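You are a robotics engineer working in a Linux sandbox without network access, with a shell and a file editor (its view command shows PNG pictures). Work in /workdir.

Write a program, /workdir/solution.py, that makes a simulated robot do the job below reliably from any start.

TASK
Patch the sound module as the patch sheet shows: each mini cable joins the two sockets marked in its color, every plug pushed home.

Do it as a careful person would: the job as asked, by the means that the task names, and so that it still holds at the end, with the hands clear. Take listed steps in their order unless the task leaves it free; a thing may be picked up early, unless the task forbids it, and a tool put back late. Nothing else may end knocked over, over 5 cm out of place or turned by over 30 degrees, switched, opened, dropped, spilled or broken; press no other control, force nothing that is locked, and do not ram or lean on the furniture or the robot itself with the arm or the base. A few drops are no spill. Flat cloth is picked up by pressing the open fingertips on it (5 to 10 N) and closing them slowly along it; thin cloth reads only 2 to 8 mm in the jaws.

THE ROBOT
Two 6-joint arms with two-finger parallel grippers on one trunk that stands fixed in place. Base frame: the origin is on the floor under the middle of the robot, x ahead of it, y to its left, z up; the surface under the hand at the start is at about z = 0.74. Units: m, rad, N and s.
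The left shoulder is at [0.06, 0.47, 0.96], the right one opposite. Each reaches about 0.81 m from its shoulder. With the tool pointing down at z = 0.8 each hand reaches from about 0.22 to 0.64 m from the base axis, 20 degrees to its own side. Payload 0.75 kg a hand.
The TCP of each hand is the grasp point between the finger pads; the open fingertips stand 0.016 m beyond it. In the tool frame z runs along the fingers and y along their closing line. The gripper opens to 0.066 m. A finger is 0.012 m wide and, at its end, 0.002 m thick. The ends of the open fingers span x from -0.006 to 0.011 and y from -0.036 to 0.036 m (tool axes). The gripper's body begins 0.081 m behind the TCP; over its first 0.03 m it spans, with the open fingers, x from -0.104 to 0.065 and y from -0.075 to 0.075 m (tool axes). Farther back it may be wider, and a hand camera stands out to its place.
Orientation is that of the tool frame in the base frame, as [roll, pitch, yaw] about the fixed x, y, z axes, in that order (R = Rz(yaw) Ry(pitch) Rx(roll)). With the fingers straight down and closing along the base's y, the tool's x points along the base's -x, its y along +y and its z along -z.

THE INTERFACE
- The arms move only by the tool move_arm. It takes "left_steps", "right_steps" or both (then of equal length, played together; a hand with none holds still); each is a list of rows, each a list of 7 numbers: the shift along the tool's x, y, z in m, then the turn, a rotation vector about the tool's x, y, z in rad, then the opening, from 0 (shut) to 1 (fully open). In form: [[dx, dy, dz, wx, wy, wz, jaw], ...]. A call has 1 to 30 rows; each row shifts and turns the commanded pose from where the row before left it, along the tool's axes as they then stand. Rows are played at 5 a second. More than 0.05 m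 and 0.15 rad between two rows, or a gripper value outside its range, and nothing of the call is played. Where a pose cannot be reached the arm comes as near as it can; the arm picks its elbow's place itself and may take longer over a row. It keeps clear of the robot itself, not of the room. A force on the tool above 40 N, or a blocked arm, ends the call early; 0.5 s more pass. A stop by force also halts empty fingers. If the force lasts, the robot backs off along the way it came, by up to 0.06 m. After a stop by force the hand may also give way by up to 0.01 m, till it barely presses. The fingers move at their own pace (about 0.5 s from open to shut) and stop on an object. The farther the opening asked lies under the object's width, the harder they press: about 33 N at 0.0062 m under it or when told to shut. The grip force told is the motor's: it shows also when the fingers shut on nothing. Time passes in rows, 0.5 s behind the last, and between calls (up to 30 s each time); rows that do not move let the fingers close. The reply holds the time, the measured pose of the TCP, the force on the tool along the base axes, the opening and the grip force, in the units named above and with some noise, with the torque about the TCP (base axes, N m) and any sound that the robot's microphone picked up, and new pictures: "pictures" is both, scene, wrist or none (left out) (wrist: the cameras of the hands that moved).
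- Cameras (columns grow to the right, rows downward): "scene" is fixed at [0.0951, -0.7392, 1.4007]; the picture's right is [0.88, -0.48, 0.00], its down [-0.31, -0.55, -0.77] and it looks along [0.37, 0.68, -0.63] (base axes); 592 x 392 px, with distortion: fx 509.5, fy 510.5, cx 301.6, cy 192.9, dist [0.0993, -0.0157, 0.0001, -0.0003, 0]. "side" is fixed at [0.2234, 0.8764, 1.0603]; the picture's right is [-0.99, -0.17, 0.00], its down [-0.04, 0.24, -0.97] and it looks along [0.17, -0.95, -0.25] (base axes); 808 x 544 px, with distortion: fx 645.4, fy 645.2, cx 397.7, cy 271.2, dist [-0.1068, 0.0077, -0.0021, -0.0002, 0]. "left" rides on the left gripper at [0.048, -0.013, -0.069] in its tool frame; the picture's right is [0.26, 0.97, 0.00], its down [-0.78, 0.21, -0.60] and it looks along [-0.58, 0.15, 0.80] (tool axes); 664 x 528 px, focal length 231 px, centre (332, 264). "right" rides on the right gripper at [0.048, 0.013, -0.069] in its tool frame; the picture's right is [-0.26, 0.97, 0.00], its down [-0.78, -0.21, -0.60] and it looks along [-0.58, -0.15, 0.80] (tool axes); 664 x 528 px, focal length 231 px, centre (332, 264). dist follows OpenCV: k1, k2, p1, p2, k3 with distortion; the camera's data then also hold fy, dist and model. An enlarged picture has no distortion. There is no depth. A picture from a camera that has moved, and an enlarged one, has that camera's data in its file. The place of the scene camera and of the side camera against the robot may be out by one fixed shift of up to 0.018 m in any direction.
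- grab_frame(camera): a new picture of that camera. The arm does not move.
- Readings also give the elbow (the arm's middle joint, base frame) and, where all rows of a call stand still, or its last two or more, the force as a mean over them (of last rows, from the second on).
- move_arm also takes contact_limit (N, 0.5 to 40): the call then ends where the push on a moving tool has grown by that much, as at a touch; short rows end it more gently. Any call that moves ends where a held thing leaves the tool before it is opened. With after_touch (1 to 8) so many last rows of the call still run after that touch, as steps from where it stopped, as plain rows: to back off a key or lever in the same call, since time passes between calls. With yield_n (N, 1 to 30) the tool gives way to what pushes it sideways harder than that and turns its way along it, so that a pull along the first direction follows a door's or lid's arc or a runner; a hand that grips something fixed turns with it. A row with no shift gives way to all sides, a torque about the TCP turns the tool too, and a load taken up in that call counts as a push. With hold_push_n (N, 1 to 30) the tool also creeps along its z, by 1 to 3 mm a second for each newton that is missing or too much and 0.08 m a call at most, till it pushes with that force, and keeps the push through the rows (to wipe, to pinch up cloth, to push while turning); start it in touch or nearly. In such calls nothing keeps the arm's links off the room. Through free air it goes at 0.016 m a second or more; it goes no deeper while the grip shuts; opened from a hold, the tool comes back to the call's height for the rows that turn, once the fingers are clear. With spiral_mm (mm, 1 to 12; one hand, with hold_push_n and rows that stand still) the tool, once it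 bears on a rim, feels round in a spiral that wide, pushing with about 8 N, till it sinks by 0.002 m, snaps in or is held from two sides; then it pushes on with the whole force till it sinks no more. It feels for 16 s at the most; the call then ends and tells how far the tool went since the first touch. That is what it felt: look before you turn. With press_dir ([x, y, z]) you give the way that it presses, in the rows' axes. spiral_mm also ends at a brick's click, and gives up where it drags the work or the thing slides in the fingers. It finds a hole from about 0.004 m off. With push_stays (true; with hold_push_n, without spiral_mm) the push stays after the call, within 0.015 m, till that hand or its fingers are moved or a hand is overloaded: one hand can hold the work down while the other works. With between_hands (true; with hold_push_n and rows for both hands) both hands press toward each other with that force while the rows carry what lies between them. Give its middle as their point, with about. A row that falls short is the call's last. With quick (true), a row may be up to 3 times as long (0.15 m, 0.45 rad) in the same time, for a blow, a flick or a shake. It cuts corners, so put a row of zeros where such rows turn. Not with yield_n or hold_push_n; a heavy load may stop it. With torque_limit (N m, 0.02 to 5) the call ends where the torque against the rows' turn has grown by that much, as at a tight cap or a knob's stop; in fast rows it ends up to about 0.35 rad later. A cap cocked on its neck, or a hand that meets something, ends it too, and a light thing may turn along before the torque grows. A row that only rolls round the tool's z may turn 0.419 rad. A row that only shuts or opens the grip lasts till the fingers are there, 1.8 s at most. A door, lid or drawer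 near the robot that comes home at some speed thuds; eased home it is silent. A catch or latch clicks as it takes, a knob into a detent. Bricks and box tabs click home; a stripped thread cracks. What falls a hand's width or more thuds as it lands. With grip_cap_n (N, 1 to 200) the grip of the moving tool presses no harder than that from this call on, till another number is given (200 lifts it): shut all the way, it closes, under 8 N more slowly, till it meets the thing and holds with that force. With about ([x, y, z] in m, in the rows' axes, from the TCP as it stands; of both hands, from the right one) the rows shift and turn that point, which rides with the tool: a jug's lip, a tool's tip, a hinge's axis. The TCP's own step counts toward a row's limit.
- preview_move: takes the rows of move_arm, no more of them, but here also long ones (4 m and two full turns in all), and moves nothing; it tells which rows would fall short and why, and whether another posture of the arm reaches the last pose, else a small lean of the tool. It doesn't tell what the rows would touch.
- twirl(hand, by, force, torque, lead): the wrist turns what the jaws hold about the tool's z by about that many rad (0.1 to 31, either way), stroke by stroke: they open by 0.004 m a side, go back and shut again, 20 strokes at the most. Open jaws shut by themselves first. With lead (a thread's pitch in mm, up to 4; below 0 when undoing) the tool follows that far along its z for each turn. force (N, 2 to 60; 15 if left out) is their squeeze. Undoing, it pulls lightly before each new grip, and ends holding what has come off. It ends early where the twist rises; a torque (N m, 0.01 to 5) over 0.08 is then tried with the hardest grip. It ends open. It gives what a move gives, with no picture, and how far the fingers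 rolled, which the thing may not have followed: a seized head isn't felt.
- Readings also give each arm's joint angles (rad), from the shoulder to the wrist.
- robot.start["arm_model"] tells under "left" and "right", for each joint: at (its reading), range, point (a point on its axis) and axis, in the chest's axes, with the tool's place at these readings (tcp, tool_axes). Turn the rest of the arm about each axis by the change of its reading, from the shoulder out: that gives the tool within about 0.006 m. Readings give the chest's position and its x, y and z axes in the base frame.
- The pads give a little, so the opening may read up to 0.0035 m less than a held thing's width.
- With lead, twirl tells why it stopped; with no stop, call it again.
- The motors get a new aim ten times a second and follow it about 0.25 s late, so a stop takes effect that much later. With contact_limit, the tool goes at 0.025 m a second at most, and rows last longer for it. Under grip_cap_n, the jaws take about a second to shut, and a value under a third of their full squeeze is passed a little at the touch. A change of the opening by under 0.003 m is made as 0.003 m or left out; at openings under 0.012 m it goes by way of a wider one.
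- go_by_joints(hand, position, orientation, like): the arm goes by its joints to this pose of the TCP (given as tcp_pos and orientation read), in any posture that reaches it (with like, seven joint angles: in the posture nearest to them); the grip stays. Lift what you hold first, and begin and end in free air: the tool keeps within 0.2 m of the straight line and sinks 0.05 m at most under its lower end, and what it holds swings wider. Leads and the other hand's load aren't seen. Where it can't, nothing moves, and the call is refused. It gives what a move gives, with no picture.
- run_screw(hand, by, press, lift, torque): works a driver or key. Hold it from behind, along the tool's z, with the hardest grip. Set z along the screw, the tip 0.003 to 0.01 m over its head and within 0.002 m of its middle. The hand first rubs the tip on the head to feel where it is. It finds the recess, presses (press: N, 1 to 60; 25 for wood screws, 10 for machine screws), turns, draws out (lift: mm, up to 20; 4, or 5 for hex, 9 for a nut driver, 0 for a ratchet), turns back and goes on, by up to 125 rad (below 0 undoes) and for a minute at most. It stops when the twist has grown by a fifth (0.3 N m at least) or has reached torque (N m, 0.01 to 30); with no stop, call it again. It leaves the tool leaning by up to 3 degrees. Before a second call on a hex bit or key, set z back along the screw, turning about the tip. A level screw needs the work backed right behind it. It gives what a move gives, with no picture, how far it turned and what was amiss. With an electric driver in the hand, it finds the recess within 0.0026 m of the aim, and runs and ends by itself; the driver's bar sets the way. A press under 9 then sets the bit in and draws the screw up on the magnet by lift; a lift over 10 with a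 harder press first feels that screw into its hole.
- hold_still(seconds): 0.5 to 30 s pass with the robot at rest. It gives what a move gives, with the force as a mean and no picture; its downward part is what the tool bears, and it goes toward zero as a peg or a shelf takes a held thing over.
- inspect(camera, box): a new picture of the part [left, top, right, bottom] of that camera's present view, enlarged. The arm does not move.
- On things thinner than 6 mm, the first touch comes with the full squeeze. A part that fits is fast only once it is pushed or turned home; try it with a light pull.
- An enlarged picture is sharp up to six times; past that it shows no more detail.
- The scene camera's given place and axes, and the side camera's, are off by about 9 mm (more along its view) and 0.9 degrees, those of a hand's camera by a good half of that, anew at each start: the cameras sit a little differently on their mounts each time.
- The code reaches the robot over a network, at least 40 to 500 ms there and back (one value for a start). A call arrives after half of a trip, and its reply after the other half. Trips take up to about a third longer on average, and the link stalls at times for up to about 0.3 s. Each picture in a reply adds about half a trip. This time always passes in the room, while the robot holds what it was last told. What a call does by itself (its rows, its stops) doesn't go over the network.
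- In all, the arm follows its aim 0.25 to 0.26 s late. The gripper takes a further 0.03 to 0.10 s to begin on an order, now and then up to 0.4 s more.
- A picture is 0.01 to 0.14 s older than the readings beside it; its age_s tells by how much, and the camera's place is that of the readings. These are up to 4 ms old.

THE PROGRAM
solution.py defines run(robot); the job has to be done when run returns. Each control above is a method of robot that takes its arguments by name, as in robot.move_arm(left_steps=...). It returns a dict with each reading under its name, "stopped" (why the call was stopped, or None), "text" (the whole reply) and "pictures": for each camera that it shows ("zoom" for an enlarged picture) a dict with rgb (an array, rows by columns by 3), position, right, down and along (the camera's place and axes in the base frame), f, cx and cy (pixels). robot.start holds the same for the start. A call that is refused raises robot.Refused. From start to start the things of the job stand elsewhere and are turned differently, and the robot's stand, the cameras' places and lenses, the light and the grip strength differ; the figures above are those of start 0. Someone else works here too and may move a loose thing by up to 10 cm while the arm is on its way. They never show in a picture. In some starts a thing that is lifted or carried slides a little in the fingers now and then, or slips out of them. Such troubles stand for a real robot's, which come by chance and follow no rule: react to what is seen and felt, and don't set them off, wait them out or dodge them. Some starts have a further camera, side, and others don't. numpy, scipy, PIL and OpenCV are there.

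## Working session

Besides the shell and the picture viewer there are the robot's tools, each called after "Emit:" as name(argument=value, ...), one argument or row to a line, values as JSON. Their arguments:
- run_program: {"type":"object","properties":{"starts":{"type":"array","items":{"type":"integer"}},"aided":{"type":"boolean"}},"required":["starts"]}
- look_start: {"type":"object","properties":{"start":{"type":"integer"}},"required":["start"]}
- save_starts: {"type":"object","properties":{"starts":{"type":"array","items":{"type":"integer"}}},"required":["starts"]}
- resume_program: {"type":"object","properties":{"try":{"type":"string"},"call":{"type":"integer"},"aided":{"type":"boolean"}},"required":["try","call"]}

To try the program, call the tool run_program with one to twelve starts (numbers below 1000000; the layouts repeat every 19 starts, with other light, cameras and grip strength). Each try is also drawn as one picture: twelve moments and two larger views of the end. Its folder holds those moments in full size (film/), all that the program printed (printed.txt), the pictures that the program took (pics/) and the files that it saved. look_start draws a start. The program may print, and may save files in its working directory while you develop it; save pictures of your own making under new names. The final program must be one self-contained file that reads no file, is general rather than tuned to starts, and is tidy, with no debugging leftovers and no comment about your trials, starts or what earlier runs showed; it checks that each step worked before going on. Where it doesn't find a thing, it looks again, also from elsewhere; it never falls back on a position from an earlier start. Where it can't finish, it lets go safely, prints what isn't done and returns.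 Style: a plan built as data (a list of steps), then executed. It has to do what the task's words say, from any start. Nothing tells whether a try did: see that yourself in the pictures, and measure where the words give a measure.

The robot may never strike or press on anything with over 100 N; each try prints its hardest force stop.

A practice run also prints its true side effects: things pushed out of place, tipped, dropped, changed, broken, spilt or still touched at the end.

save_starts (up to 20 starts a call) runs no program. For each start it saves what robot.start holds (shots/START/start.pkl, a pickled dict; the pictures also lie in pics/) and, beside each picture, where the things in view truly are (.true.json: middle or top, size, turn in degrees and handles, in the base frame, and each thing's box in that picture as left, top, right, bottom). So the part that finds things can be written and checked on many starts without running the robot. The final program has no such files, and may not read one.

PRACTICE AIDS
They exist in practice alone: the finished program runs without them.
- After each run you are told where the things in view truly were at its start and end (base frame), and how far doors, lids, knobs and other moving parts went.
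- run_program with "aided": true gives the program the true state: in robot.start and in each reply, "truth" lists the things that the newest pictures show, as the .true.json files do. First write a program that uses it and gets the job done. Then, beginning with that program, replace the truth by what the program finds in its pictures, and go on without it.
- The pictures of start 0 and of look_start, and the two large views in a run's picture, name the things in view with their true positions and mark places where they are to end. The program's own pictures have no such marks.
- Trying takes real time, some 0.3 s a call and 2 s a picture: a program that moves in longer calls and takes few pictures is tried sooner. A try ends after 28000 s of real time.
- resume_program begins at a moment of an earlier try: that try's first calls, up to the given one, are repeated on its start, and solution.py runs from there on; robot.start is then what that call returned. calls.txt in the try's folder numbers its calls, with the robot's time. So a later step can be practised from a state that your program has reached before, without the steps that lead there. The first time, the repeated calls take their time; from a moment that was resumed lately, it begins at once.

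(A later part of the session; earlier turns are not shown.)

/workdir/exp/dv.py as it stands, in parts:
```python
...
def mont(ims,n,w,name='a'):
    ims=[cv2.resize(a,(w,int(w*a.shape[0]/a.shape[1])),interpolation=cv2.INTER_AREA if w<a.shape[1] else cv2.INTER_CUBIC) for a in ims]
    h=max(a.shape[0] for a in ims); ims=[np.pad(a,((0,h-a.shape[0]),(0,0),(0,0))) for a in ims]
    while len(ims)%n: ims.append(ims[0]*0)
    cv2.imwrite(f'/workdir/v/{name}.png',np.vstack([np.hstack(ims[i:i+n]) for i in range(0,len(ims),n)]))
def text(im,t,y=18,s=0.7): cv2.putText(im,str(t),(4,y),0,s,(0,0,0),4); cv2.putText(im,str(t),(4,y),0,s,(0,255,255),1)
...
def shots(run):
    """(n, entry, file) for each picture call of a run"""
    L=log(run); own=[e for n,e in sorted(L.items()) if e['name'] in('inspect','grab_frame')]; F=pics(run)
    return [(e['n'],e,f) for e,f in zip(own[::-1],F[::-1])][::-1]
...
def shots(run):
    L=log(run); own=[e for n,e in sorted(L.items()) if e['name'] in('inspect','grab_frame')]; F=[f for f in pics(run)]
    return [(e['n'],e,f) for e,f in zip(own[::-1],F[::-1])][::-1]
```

View /workdir/v/a.png

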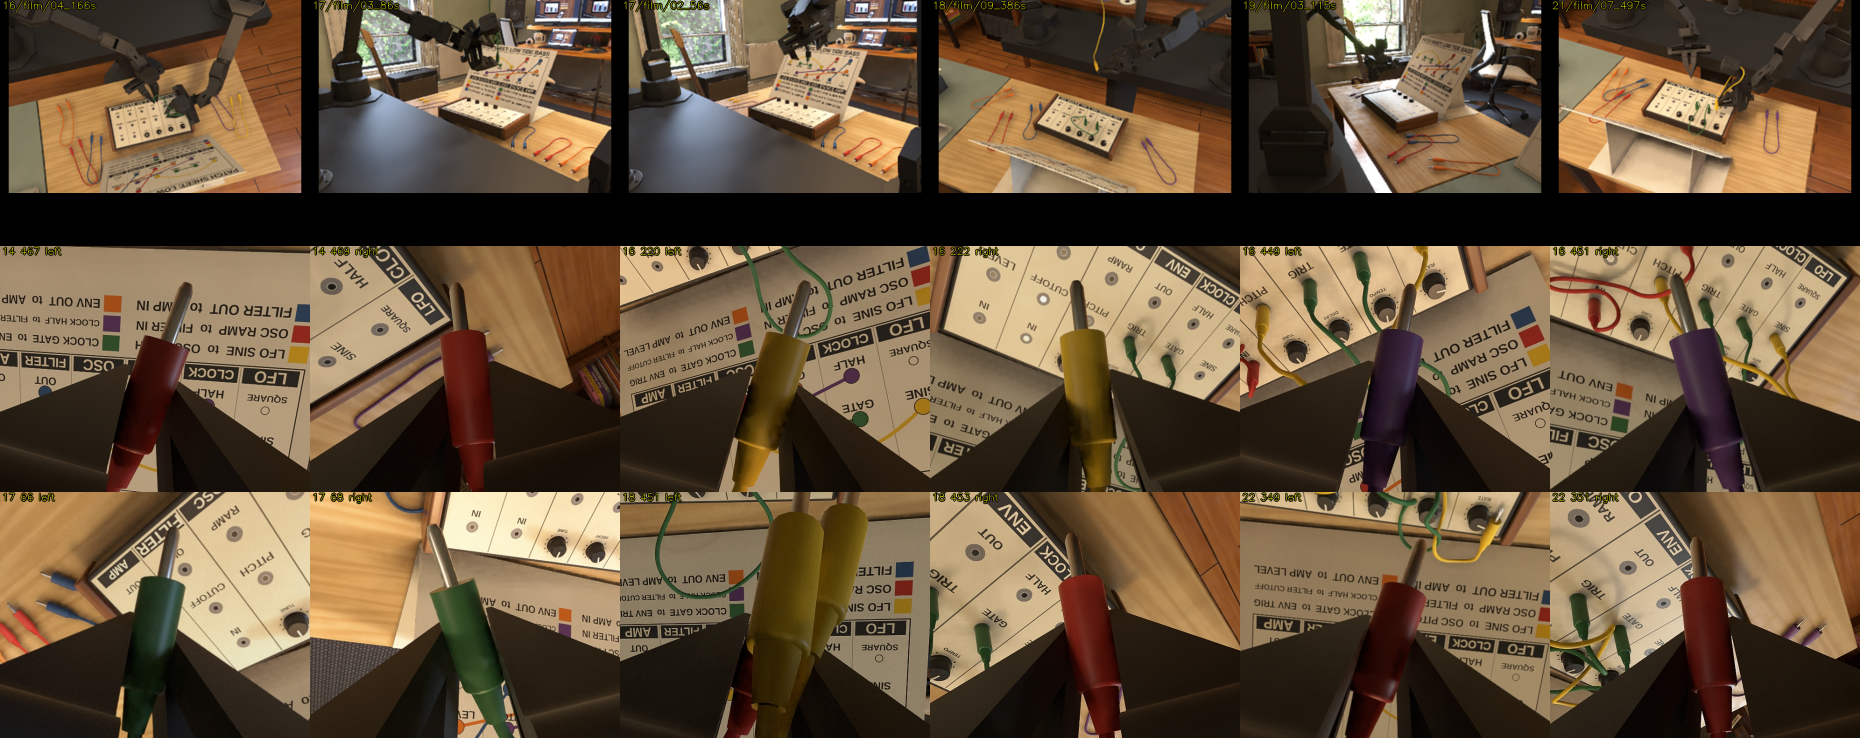

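```bash
cd /workdir && cat > exp/t10.py <<'EOF'
from dv import *
ims=[]
for arg in sys.argv[2:]:
    run,ns=arg.split(':'); S=shots(run)
    for k in ns.split(','):
        n,e,f=next(x for x in S if x[0]>=int(k))
        im=cv2.imread(f); text(im,f"{run[-2:]} {n} {e['kw']['camera']}",24,.9); ims.append(im)
k=int(sys.argv[1]); mont(ims,k,1860//k)
EOF
python3 exp/t10.py 5 029_start12:10,12 029_start13:137,141,467,481 029_start15:543,545,549 029_start16:358,360 029_start23:81,83 029_start21:73,490 029_start23:747,741 029_start20:632,650 029_start12:580
```

```text
(no output)
```

View /workdir/v/a.png

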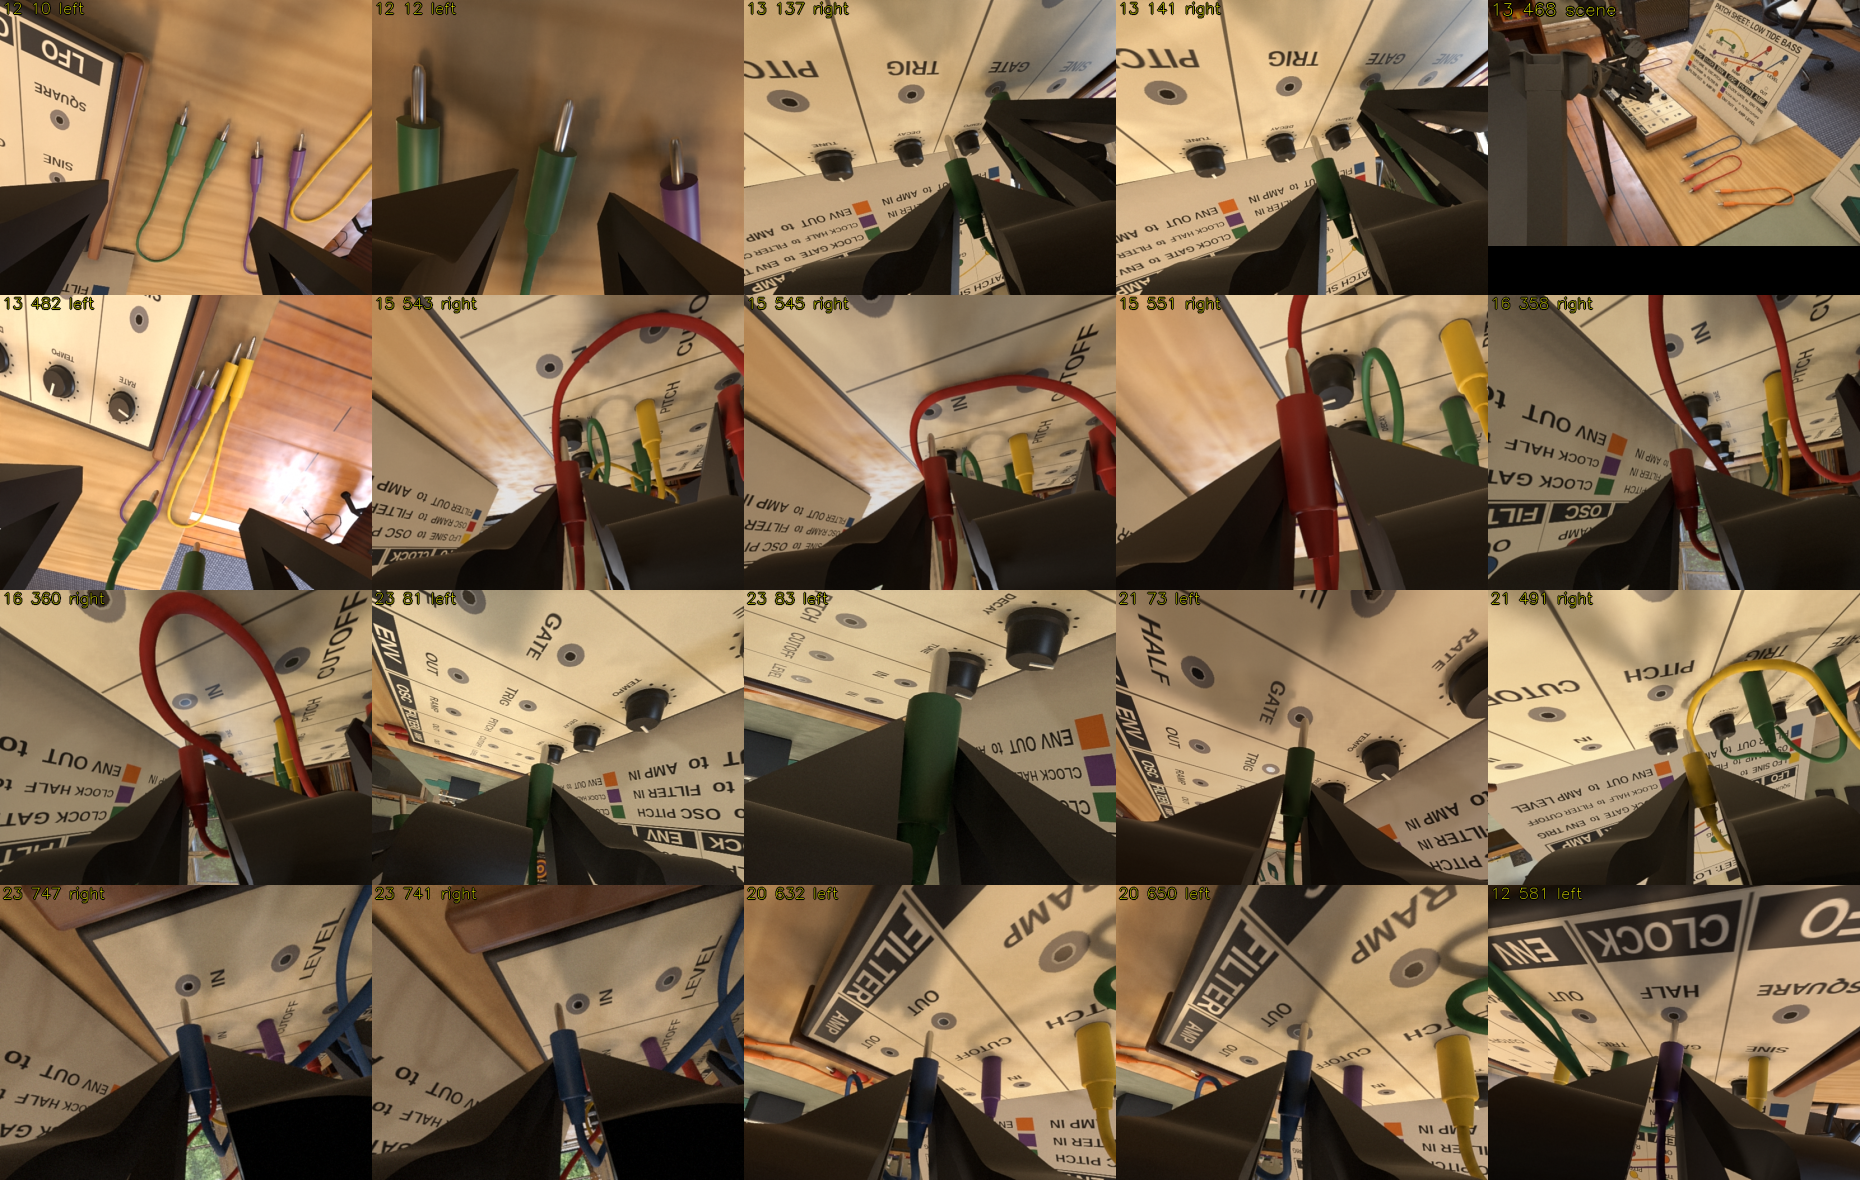

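```bash
cd /workdir; wc -l src/*.py dev/*.py
```

```text
    96 src/a_geometry.py
   124 src/b_arm.py
    82 src/c_picture.py
   194 src/d_board.py
   164 src/e_plug.py
    73 src/f_world.py
   214 src/g_rig.py
   120 src/h_survey.py
   365 src/i_hold.py
   315 src/j_socket.py
    90 src/k_job.py
     7 src/l_run.py
     7 dev/d1.py
    25 dev/d2.py
     9 dev/d3.py
    58 dev/hook.py
    34 dev/k.py
     6 dev/r.py
    33 dev/survey0.py
  2016 total
```

```bash
cd /workdir; cat src/a_geometry.py src/b_arm.py src/c_picture.py
```

```text
import collections
import contextlib
import functools
import itertools
import re

import cv2
import numpy as np
from scipy.spatial.transform import Rotation

HANDS = ("left", "right")
OTHER = {"left": "right", "right": "left"}
SIDE = {"left": 1, "right": -1}
X, Y, Z = np.eye(3)
DEG = np.pi / 180


class Trouble(Exception):
    """A step did not have its effect."""


# ------------------------------------------------------------------ geometry

def length(v):
    return np.linalg.norm(v, axis=-1)


def unit(v):
    return v / np.maximum(length(v), 1e-12)[..., None]


def frame(rotation=np.eye(3), position=(0, 0, 0)):
    """A 4 x 4 pose, or a stack of them."""
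    stack = np.broadcast_shapes(np.shape(rotation)[:-2], np.shape(position)[:-1])
    pose = np.zeros(stack + (4, 4))
    pose[..., :3, :3], pose[..., :3, 3], pose[..., 3, 3] = rotation, position, 1
    return pose


def shift(vector):
    return frame(position=vector)


def inverse(pose):
    return np.linalg.inv(pose)


def carry(pose, points):
    """Points given in a frame, expressed in that frame's parent."""
    return np.asarray(points) @ pose[:3, :3].T + pose[:3, 3]


def rotation(vector):
    vector = np.asarray(vector, float)
    matrices = Rotation.from_rotvec(vector.reshape(-1, 3)).as_matrix()
    return matrices.reshape(vector.shape + (3,))


def about(axis, angle):
    return rotation(np.multiply.outer(angle, axis))


def rotation_vector(pose):
    return Rotation.from_matrix(pose[..., :3, :3]).as_rotvec()


def aligning(a, b):
    """The smallest rotation that takes direction a to direction b."""
    normal = np.cross(a, b) + 1e-9 * X
    return rotation(unit(normal) * np.arctan2(length(normal), np.dot(a, b)))


def blend(a, b, parts):
    """Poses at the given parts of the straight way from pose a to pose b."""
    turn = np.multiply.outer(parts, rotation_vector(inverse(a) @ b))
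    way = np.multiply.outer(parts, b[:3, 3] - a[:3, 3])
    return frame(a[:3, :3] @ rotation(turn), a[:3, 3] + way)


def attitude(heading, pitch, roll=0.0):
    """Tool axes: fingers raised from straight down by pitch, toward heading."""
    return about(Z, heading) @ about(Y, np.pi - pitch) @ about(Z, roll)


def combinations(*choices):
    """One flat array for each list of choices, covering all their combinations."""
    return [grid.ravel() for grid in np.meshgrid(*choices, indexing="ij")]


def retracted(pose, distance):
    return pose @ shift(-distance * Z)


def level(direction):
    return unit(direction * (1, 1, 0))


# ---------------------------------------------------------------------- arms

UPPER_ARM, FOREARM, HAND = np.hypot(0.3, 0.06), 0.3, 0.2
ELBOW_OFFSET = np.arctan2(0.06, 0.3)
# Working ranges: the elbow and the wrist stay bent, away from their singularities.
JOINT_LOW = np.array([-2.6, -1.5, ELBOW_OFFSET + 0.3, -2.95, 0.25, -2.95])
JOINT_HIGH = np.array([2.6, 1.17, 2.9, 2.95, 2.1, 2.95])
# How far friction lets each joint rest behind its command, and how that grows with each metre of reach.
JOINT_PLAY = np.array([0.0025, 0.0085, 0.0075, 0.003, 0.004, 0.003])
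LOAD_PLAY = np.array([0, 0.023, 0, 0, 0, 0])
JOINT_STIFFNESS = np.array([160, 215, 440, 52, 110, 50])
SHOULDER, WRIST = np.array([0, 1, 0, 0, 0, 0]), np.array([0, 0, 0, 1, 1, 1])
FULL_OPENING = 0.066
FINGER_END, FINGER_MIDDLE = 0.016, 0.0045
BODY_SPHERES = 10


def hand_spheres(side, opening):
    """Spheres (x, y, z, radius) that cover a hand, in its tool frame: first its body, then its fingers."""
    spheres = [(0, 0, -0.14, 0.04), (0, 0, -0.19, 0.036),
               (0.054, -0.014 * side, -0.078, 0.016), (0.036, -0.013 * side, -0.092, 0.012),
               (-0.087, 0, -0.116, 0.026), (-0.05, 0, -0.118, 0.022)]
    spheres += [(0, y, -0.103, 0.027) for y in (-0.052, -0.018, 0.018, 0.052)]
    for z, radius in ((0.012, 0.004), (0.002, 0.007), (-0.012, 0.011), (-0.032, 0.017), (-0.058, 0.023)):
        aside = opening / 2 + 0.7 * radius - 0.002
        spheres += [(FINGER_MIDDLE, sign * aside, z, radius) for sign in (-1, 1)]
    return np.array(spheres)


class Arm:
    """One arm's kinematics and its latest readings."""

    def __init__(self, name, start):
        self.name, self.side = name, SIDE[name]
        self.shoulder = np.array(start["chest position"]) + (0.06, 0.47 * self.side, 0)
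        self.lead, self.looseness = np.zeros(6), np.ones(6)
        self.jaw = 1.0
        self.grip = None
        self.read(start)
        self.lens = Picture(start["pictures"][name])
        self.mount = inverse(self.pose) @ self.lens.pose
        self.home = self.solve(frame(attitude(-0.5 * self.side, 25 * DEG), (0.3, 0.24 * self.side, 1.1)))[0]

    def read(self, reply):
        turn = Rotation.from_euler("xyz", reply[self.name + "_orientation"])
        self.pose = frame(turn.as_matrix(), reply[self.name + "_tcp_pos"])
        self.joints = self.solve(self.pose)[0]
        self.opening = reply[self.name + "_opening"]
        self.force = np.array(reply[self.name + "_wrist_force"])  # DEV

    def links(self, joints):
        """The tool's pose and the elbow's place for joint angles."""
        q = np.moveaxis(joints, -1, 0)
        waist = about(Z, q[0])
        upper, fore = waist @ about(Y, q[1] + ELBOW_OFFSET), waist @ about(Y, q[1] + q[2])
        tool = fore @ about(Z, q[3]) @ about(Y, q[4]) @ about(Z, q[5])
        elbow = self.shoulder + UPPER_ARM * upper[..., 2]
        return frame(tool, elbow + FOREARM * fore[..., 2] + HAND * tool[..., 2]), elbow

    def solve(self, pose):
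        """Joint angles for a tool pose, and their least margin (negative: out of reach)."""
        wrist = pose[..., :3, 3] - HAND * pose[..., :3, 2] - self.shoulder
        cosine = (length(wrist) ** 2 - UPPER_ARM ** 2 - FOREARM ** 2) / (2 * UPPER_ARM * FOREARM)
        bend = np.arccos(np.clip(cosine, -1, 1))
        waist = np.arctan2(wrist[..., 1], wrist[..., 0])
        lean = (np.arctan2(length(wrist[..., :2]), wrist[..., 2])
                - np.arctan2(FOREARM * np.sin(bend), UPPER_ARM + FOREARM * np.cos(bend)))
        w = about(Y, -lean - bend) @ about(Z, -waist) @ pose[..., :3, :3]
        joints = np.stack([waist, lean - ELBOW_OFFSET, bend + ELBOW_OFFSET,
                           np.arctan2(w[..., 1, 2], w[..., 0, 2]),
                           np.arccos(np.clip(w[..., 2, 2], -1, 1)),
                           np.arctan2(w[..., 2, 1], -w[..., 2, 0])], -1)
        return joints, np.minimum(joints - JOINT_LOW, JOINT_HIGH - joints).min(-1)

    def spheres(self, joints, opening=None):
        """Centres and radii of spheres that cover the hand and the arm."""
        pose, elbow = self.links(joints)
        hand = hand_spheres(self.side, self.opening if opening is None else opening)
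        centres = hand[:, :3] @ np.swapaxes(pose[..., :3, :3], -1, -2) + pose[..., None, :3, 3]
        wrist = pose[..., :3, 3] - HAND * pose[..., :3, 2]
        arm = [wrist + (elbow - wrist) * part for part in (0.2, 0.4, 0.6, 0.8, 1)]
        return np.concatenate([centres, np.stack(arm, -2)], -2), np.r_[hand[:, 3], [0.04] * len(arm)]

    def play(self, joints):
        reach = UPPER_ARM * np.sin(joints[1] + ELBOW_OFFSET) + FOREARM * np.sin(joints[1] + joints[2])
        return (JOINT_PLAY + LOAD_PLAY * reach) * self.looseness

    def aims(self, track):
        """Joint commands for a track, from the present one on: each joint is led by its play."""
        aims, lead = [self.joints + self.lead], self.lead
        for before, joints in zip([self.joints, *track], track):
            lead = np.clip(lead + 10 * (joints - before), -self.play(joints), self.play(joints))
            aims.append(joints + lead)
        return np.array(aims)

    def follow(self, before, aims):
        """Tell from where a free move has ended how far each joint's command now leads it."""
        errors, play, joints = np.linspace(-0.05, 0.05, 101)[:, None], self.play(self.joints), before
        moved, leads = self.joints - before, (aims[0] - before, aims[-1] - self.joints)
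        if 0.004 < abs(moved[1]) < 0.3 and leads[0][1] * np.sign(moved[1]) < -0.8 * play[1] and leads[1][1] * moved[1] > 0:
            # The shoulder has turned back, which shows how much play it has.
            ratio = abs(leads[1] - leads[0])[1] / (2 * play[1])
            self.looseness[1] = np.clip(self.looseness[1] * np.clip(ratio, 0.7, 1.3) ** 0.3, 0.7, 1.2)
        for aim in aims:
            joints = np.clip(joints, aim + errors - play, aim + errors + play)
        best = ((abs(joints - self.joints) - 0.002).clip(0) + 0.3 * abs(errors)).argmin(0)
        self.lead = aims[-1] + errors[best, 0] - self.joints

    def slopes(self, point):
        """How a point of the tool, given in its frame, moves with each joint: one row a joint."""
        places = self.links(self.joints + 1e-6 * np.eye(7, 6))[0][:, :3] @ (*point, 1)
        return (places[:6] - places[6]) / 1e-6

    def give(self, force):
        """How far the joints give way when the tool exerts a force."""
        return self.slopes((0, 0, 0)) @ force / JOINT_STIFFNESS

    def steps(self, track):
        """Shifts and turns, in the tool's axes, from each pose of a joint track to the next."""
        poses = self.links(track)[0]
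        steps = inverse(poses[:-1]) @ poses[1:]
        return np.c_[steps[:, :3, 3], rotation_vector(steps)]


# ------------------------------------------------------------------ pictures

# Colours as (log red/green, log blue/green).
COLOURS = {"green": (-0.29, -0.42), "yellow": (0.28, -1.12), "red": (1.0, -0.26),
           "purple": (0.38, 0.35), "blue": (-0.15, 0.19), "orange": (0.7, -0.9)}
BACKGROUND = [(0.04, -0.05), (0.12, -0.22), (0.26, -0.48), (0.38, -0.62), (0.47, -0.5), (0.3, -0.25), (0, -0.25)]


def sample(image, pixels):
    """The image's values at pixel positions of any array shape."""
    shape = pixels.shape[:-1]
    grid = np.clip(pixels, -1e4, 1e4).astype(np.float32).reshape(-1, shape[-1], 2)
    values = cv2.remap(image, grid[..., 0], grid[..., 1], cv2.INTER_LINEAR, borderMode=cv2.BORDER_REPLICATE)
    return values.reshape(shape + image.shape[2:])


def blur(image, sigma):
    return cv2.GaussianBlur(image.astype(np.float32), (0, 0), sigma)


def peaks(scores, offsets):
    """For each row of scores: the offset of its peak, between samples, and the peak's height."""
    k = np.clip(scores.argmax(1), 1, len(offsets) - 2)
    before, top, after = (scores[np.arange(len(k)), k + i] for i in (-1, 0, 1))
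    part = np.clip(0.5 * (before - after) / np.minimum(before - 2 * top + after, -1e-9), -1, 1)
    return offsets[k] + part * (offsets[1] - offsets[0]), top


def colour_tables():
    """For each colour, a table from chroma (50 cells a unit, 0 in the middle) to likeness, 0 to 1."""
    chroma = np.stack(np.meshgrid(*[np.arange(-100, 101) / 50] * 2), -1)[:, :, None]
    gaps = {name: length(chroma - np.outer((0.8, 1, 1.2), colour)).min(2) for name, colour in COLOURS.items()}
    background = length(chroma - BACKGROUND).min(2)
    rivals = {name: np.min([background] + [gaps[other] for other in gaps if other != name], 0) for name in gaps}
    return {name: np.clip(0.5 + 1.1 * (rivals[name] - gaps[name]) / (rivals[name] + gaps[name]), 0, 1).astype(np.float32)
            for name in gaps}


COLOUR_TABLES = colour_tables()


class Picture:
    """A hand camera's picture, with its pinhole model and its pose in the base frame."""

    def __init__(self, data):
        self.rgb, self.focus = data["rgb"], data["f"]
        self.centre = np.array([data["cx"], data["cy"]]) - 0.5
        self.size = np.array(self.rgb.shape[1::-1])
        axes = Rotation.from_matrix(np.transpose([data["right"], data["down"], data["along"]]))
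        self.pose = frame(axes.as_matrix(), data["position"])
        self.smooth = blur(self.rgb, 0.8) + 12
        self.level = 0.5 * (self.smooth.min(2) + self.smooth.mean(2))
        self.hidden = np.zeros(self.level.shape, np.uint8)

    def pixel(self, points):
        return points[..., :2] / np.maximum(points[..., 2:], 1e-4) * self.focus + self.centre

    def ray(self, pixels):
        slope = (pixels - self.centre) / self.focus
        return unit(np.concatenate([slope, np.ones_like(slope[..., :1])], -1))

    def slope(self, points, across):
        """How far points move across the picture, in given directions, per metre of their shift."""
        depth = points[:, 2:]
        return np.c_[across, -(across * points[:, :2]).sum(1, keepdims=True) / depth] * self.focus / depth

    def shows(self, pixels, border=1):
        return ((pixels >= border) & (pixels <= self.size - 1 - border)).all(-1)

    def hide(self, corners):
        """Mark what lies behind the hull of these points as hidden."""
        cv2.fillConvexPoly(self.hidden, cv2.convexHull(self.pixel(corners).round().astype(np.int32)), 1)

    def clear(self, pixels):
        return sample(self.hidden, pixels) == 0

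    def likeness(self, colour):
        """How much each pixel looks like this colour, from 0 to 1."""
        chroma = np.log(self.smooth[..., ::2] / self.smooth[..., 1:2])
        return sample(COLOUR_TABLES[colour], 100 + 50 * chroma)
```

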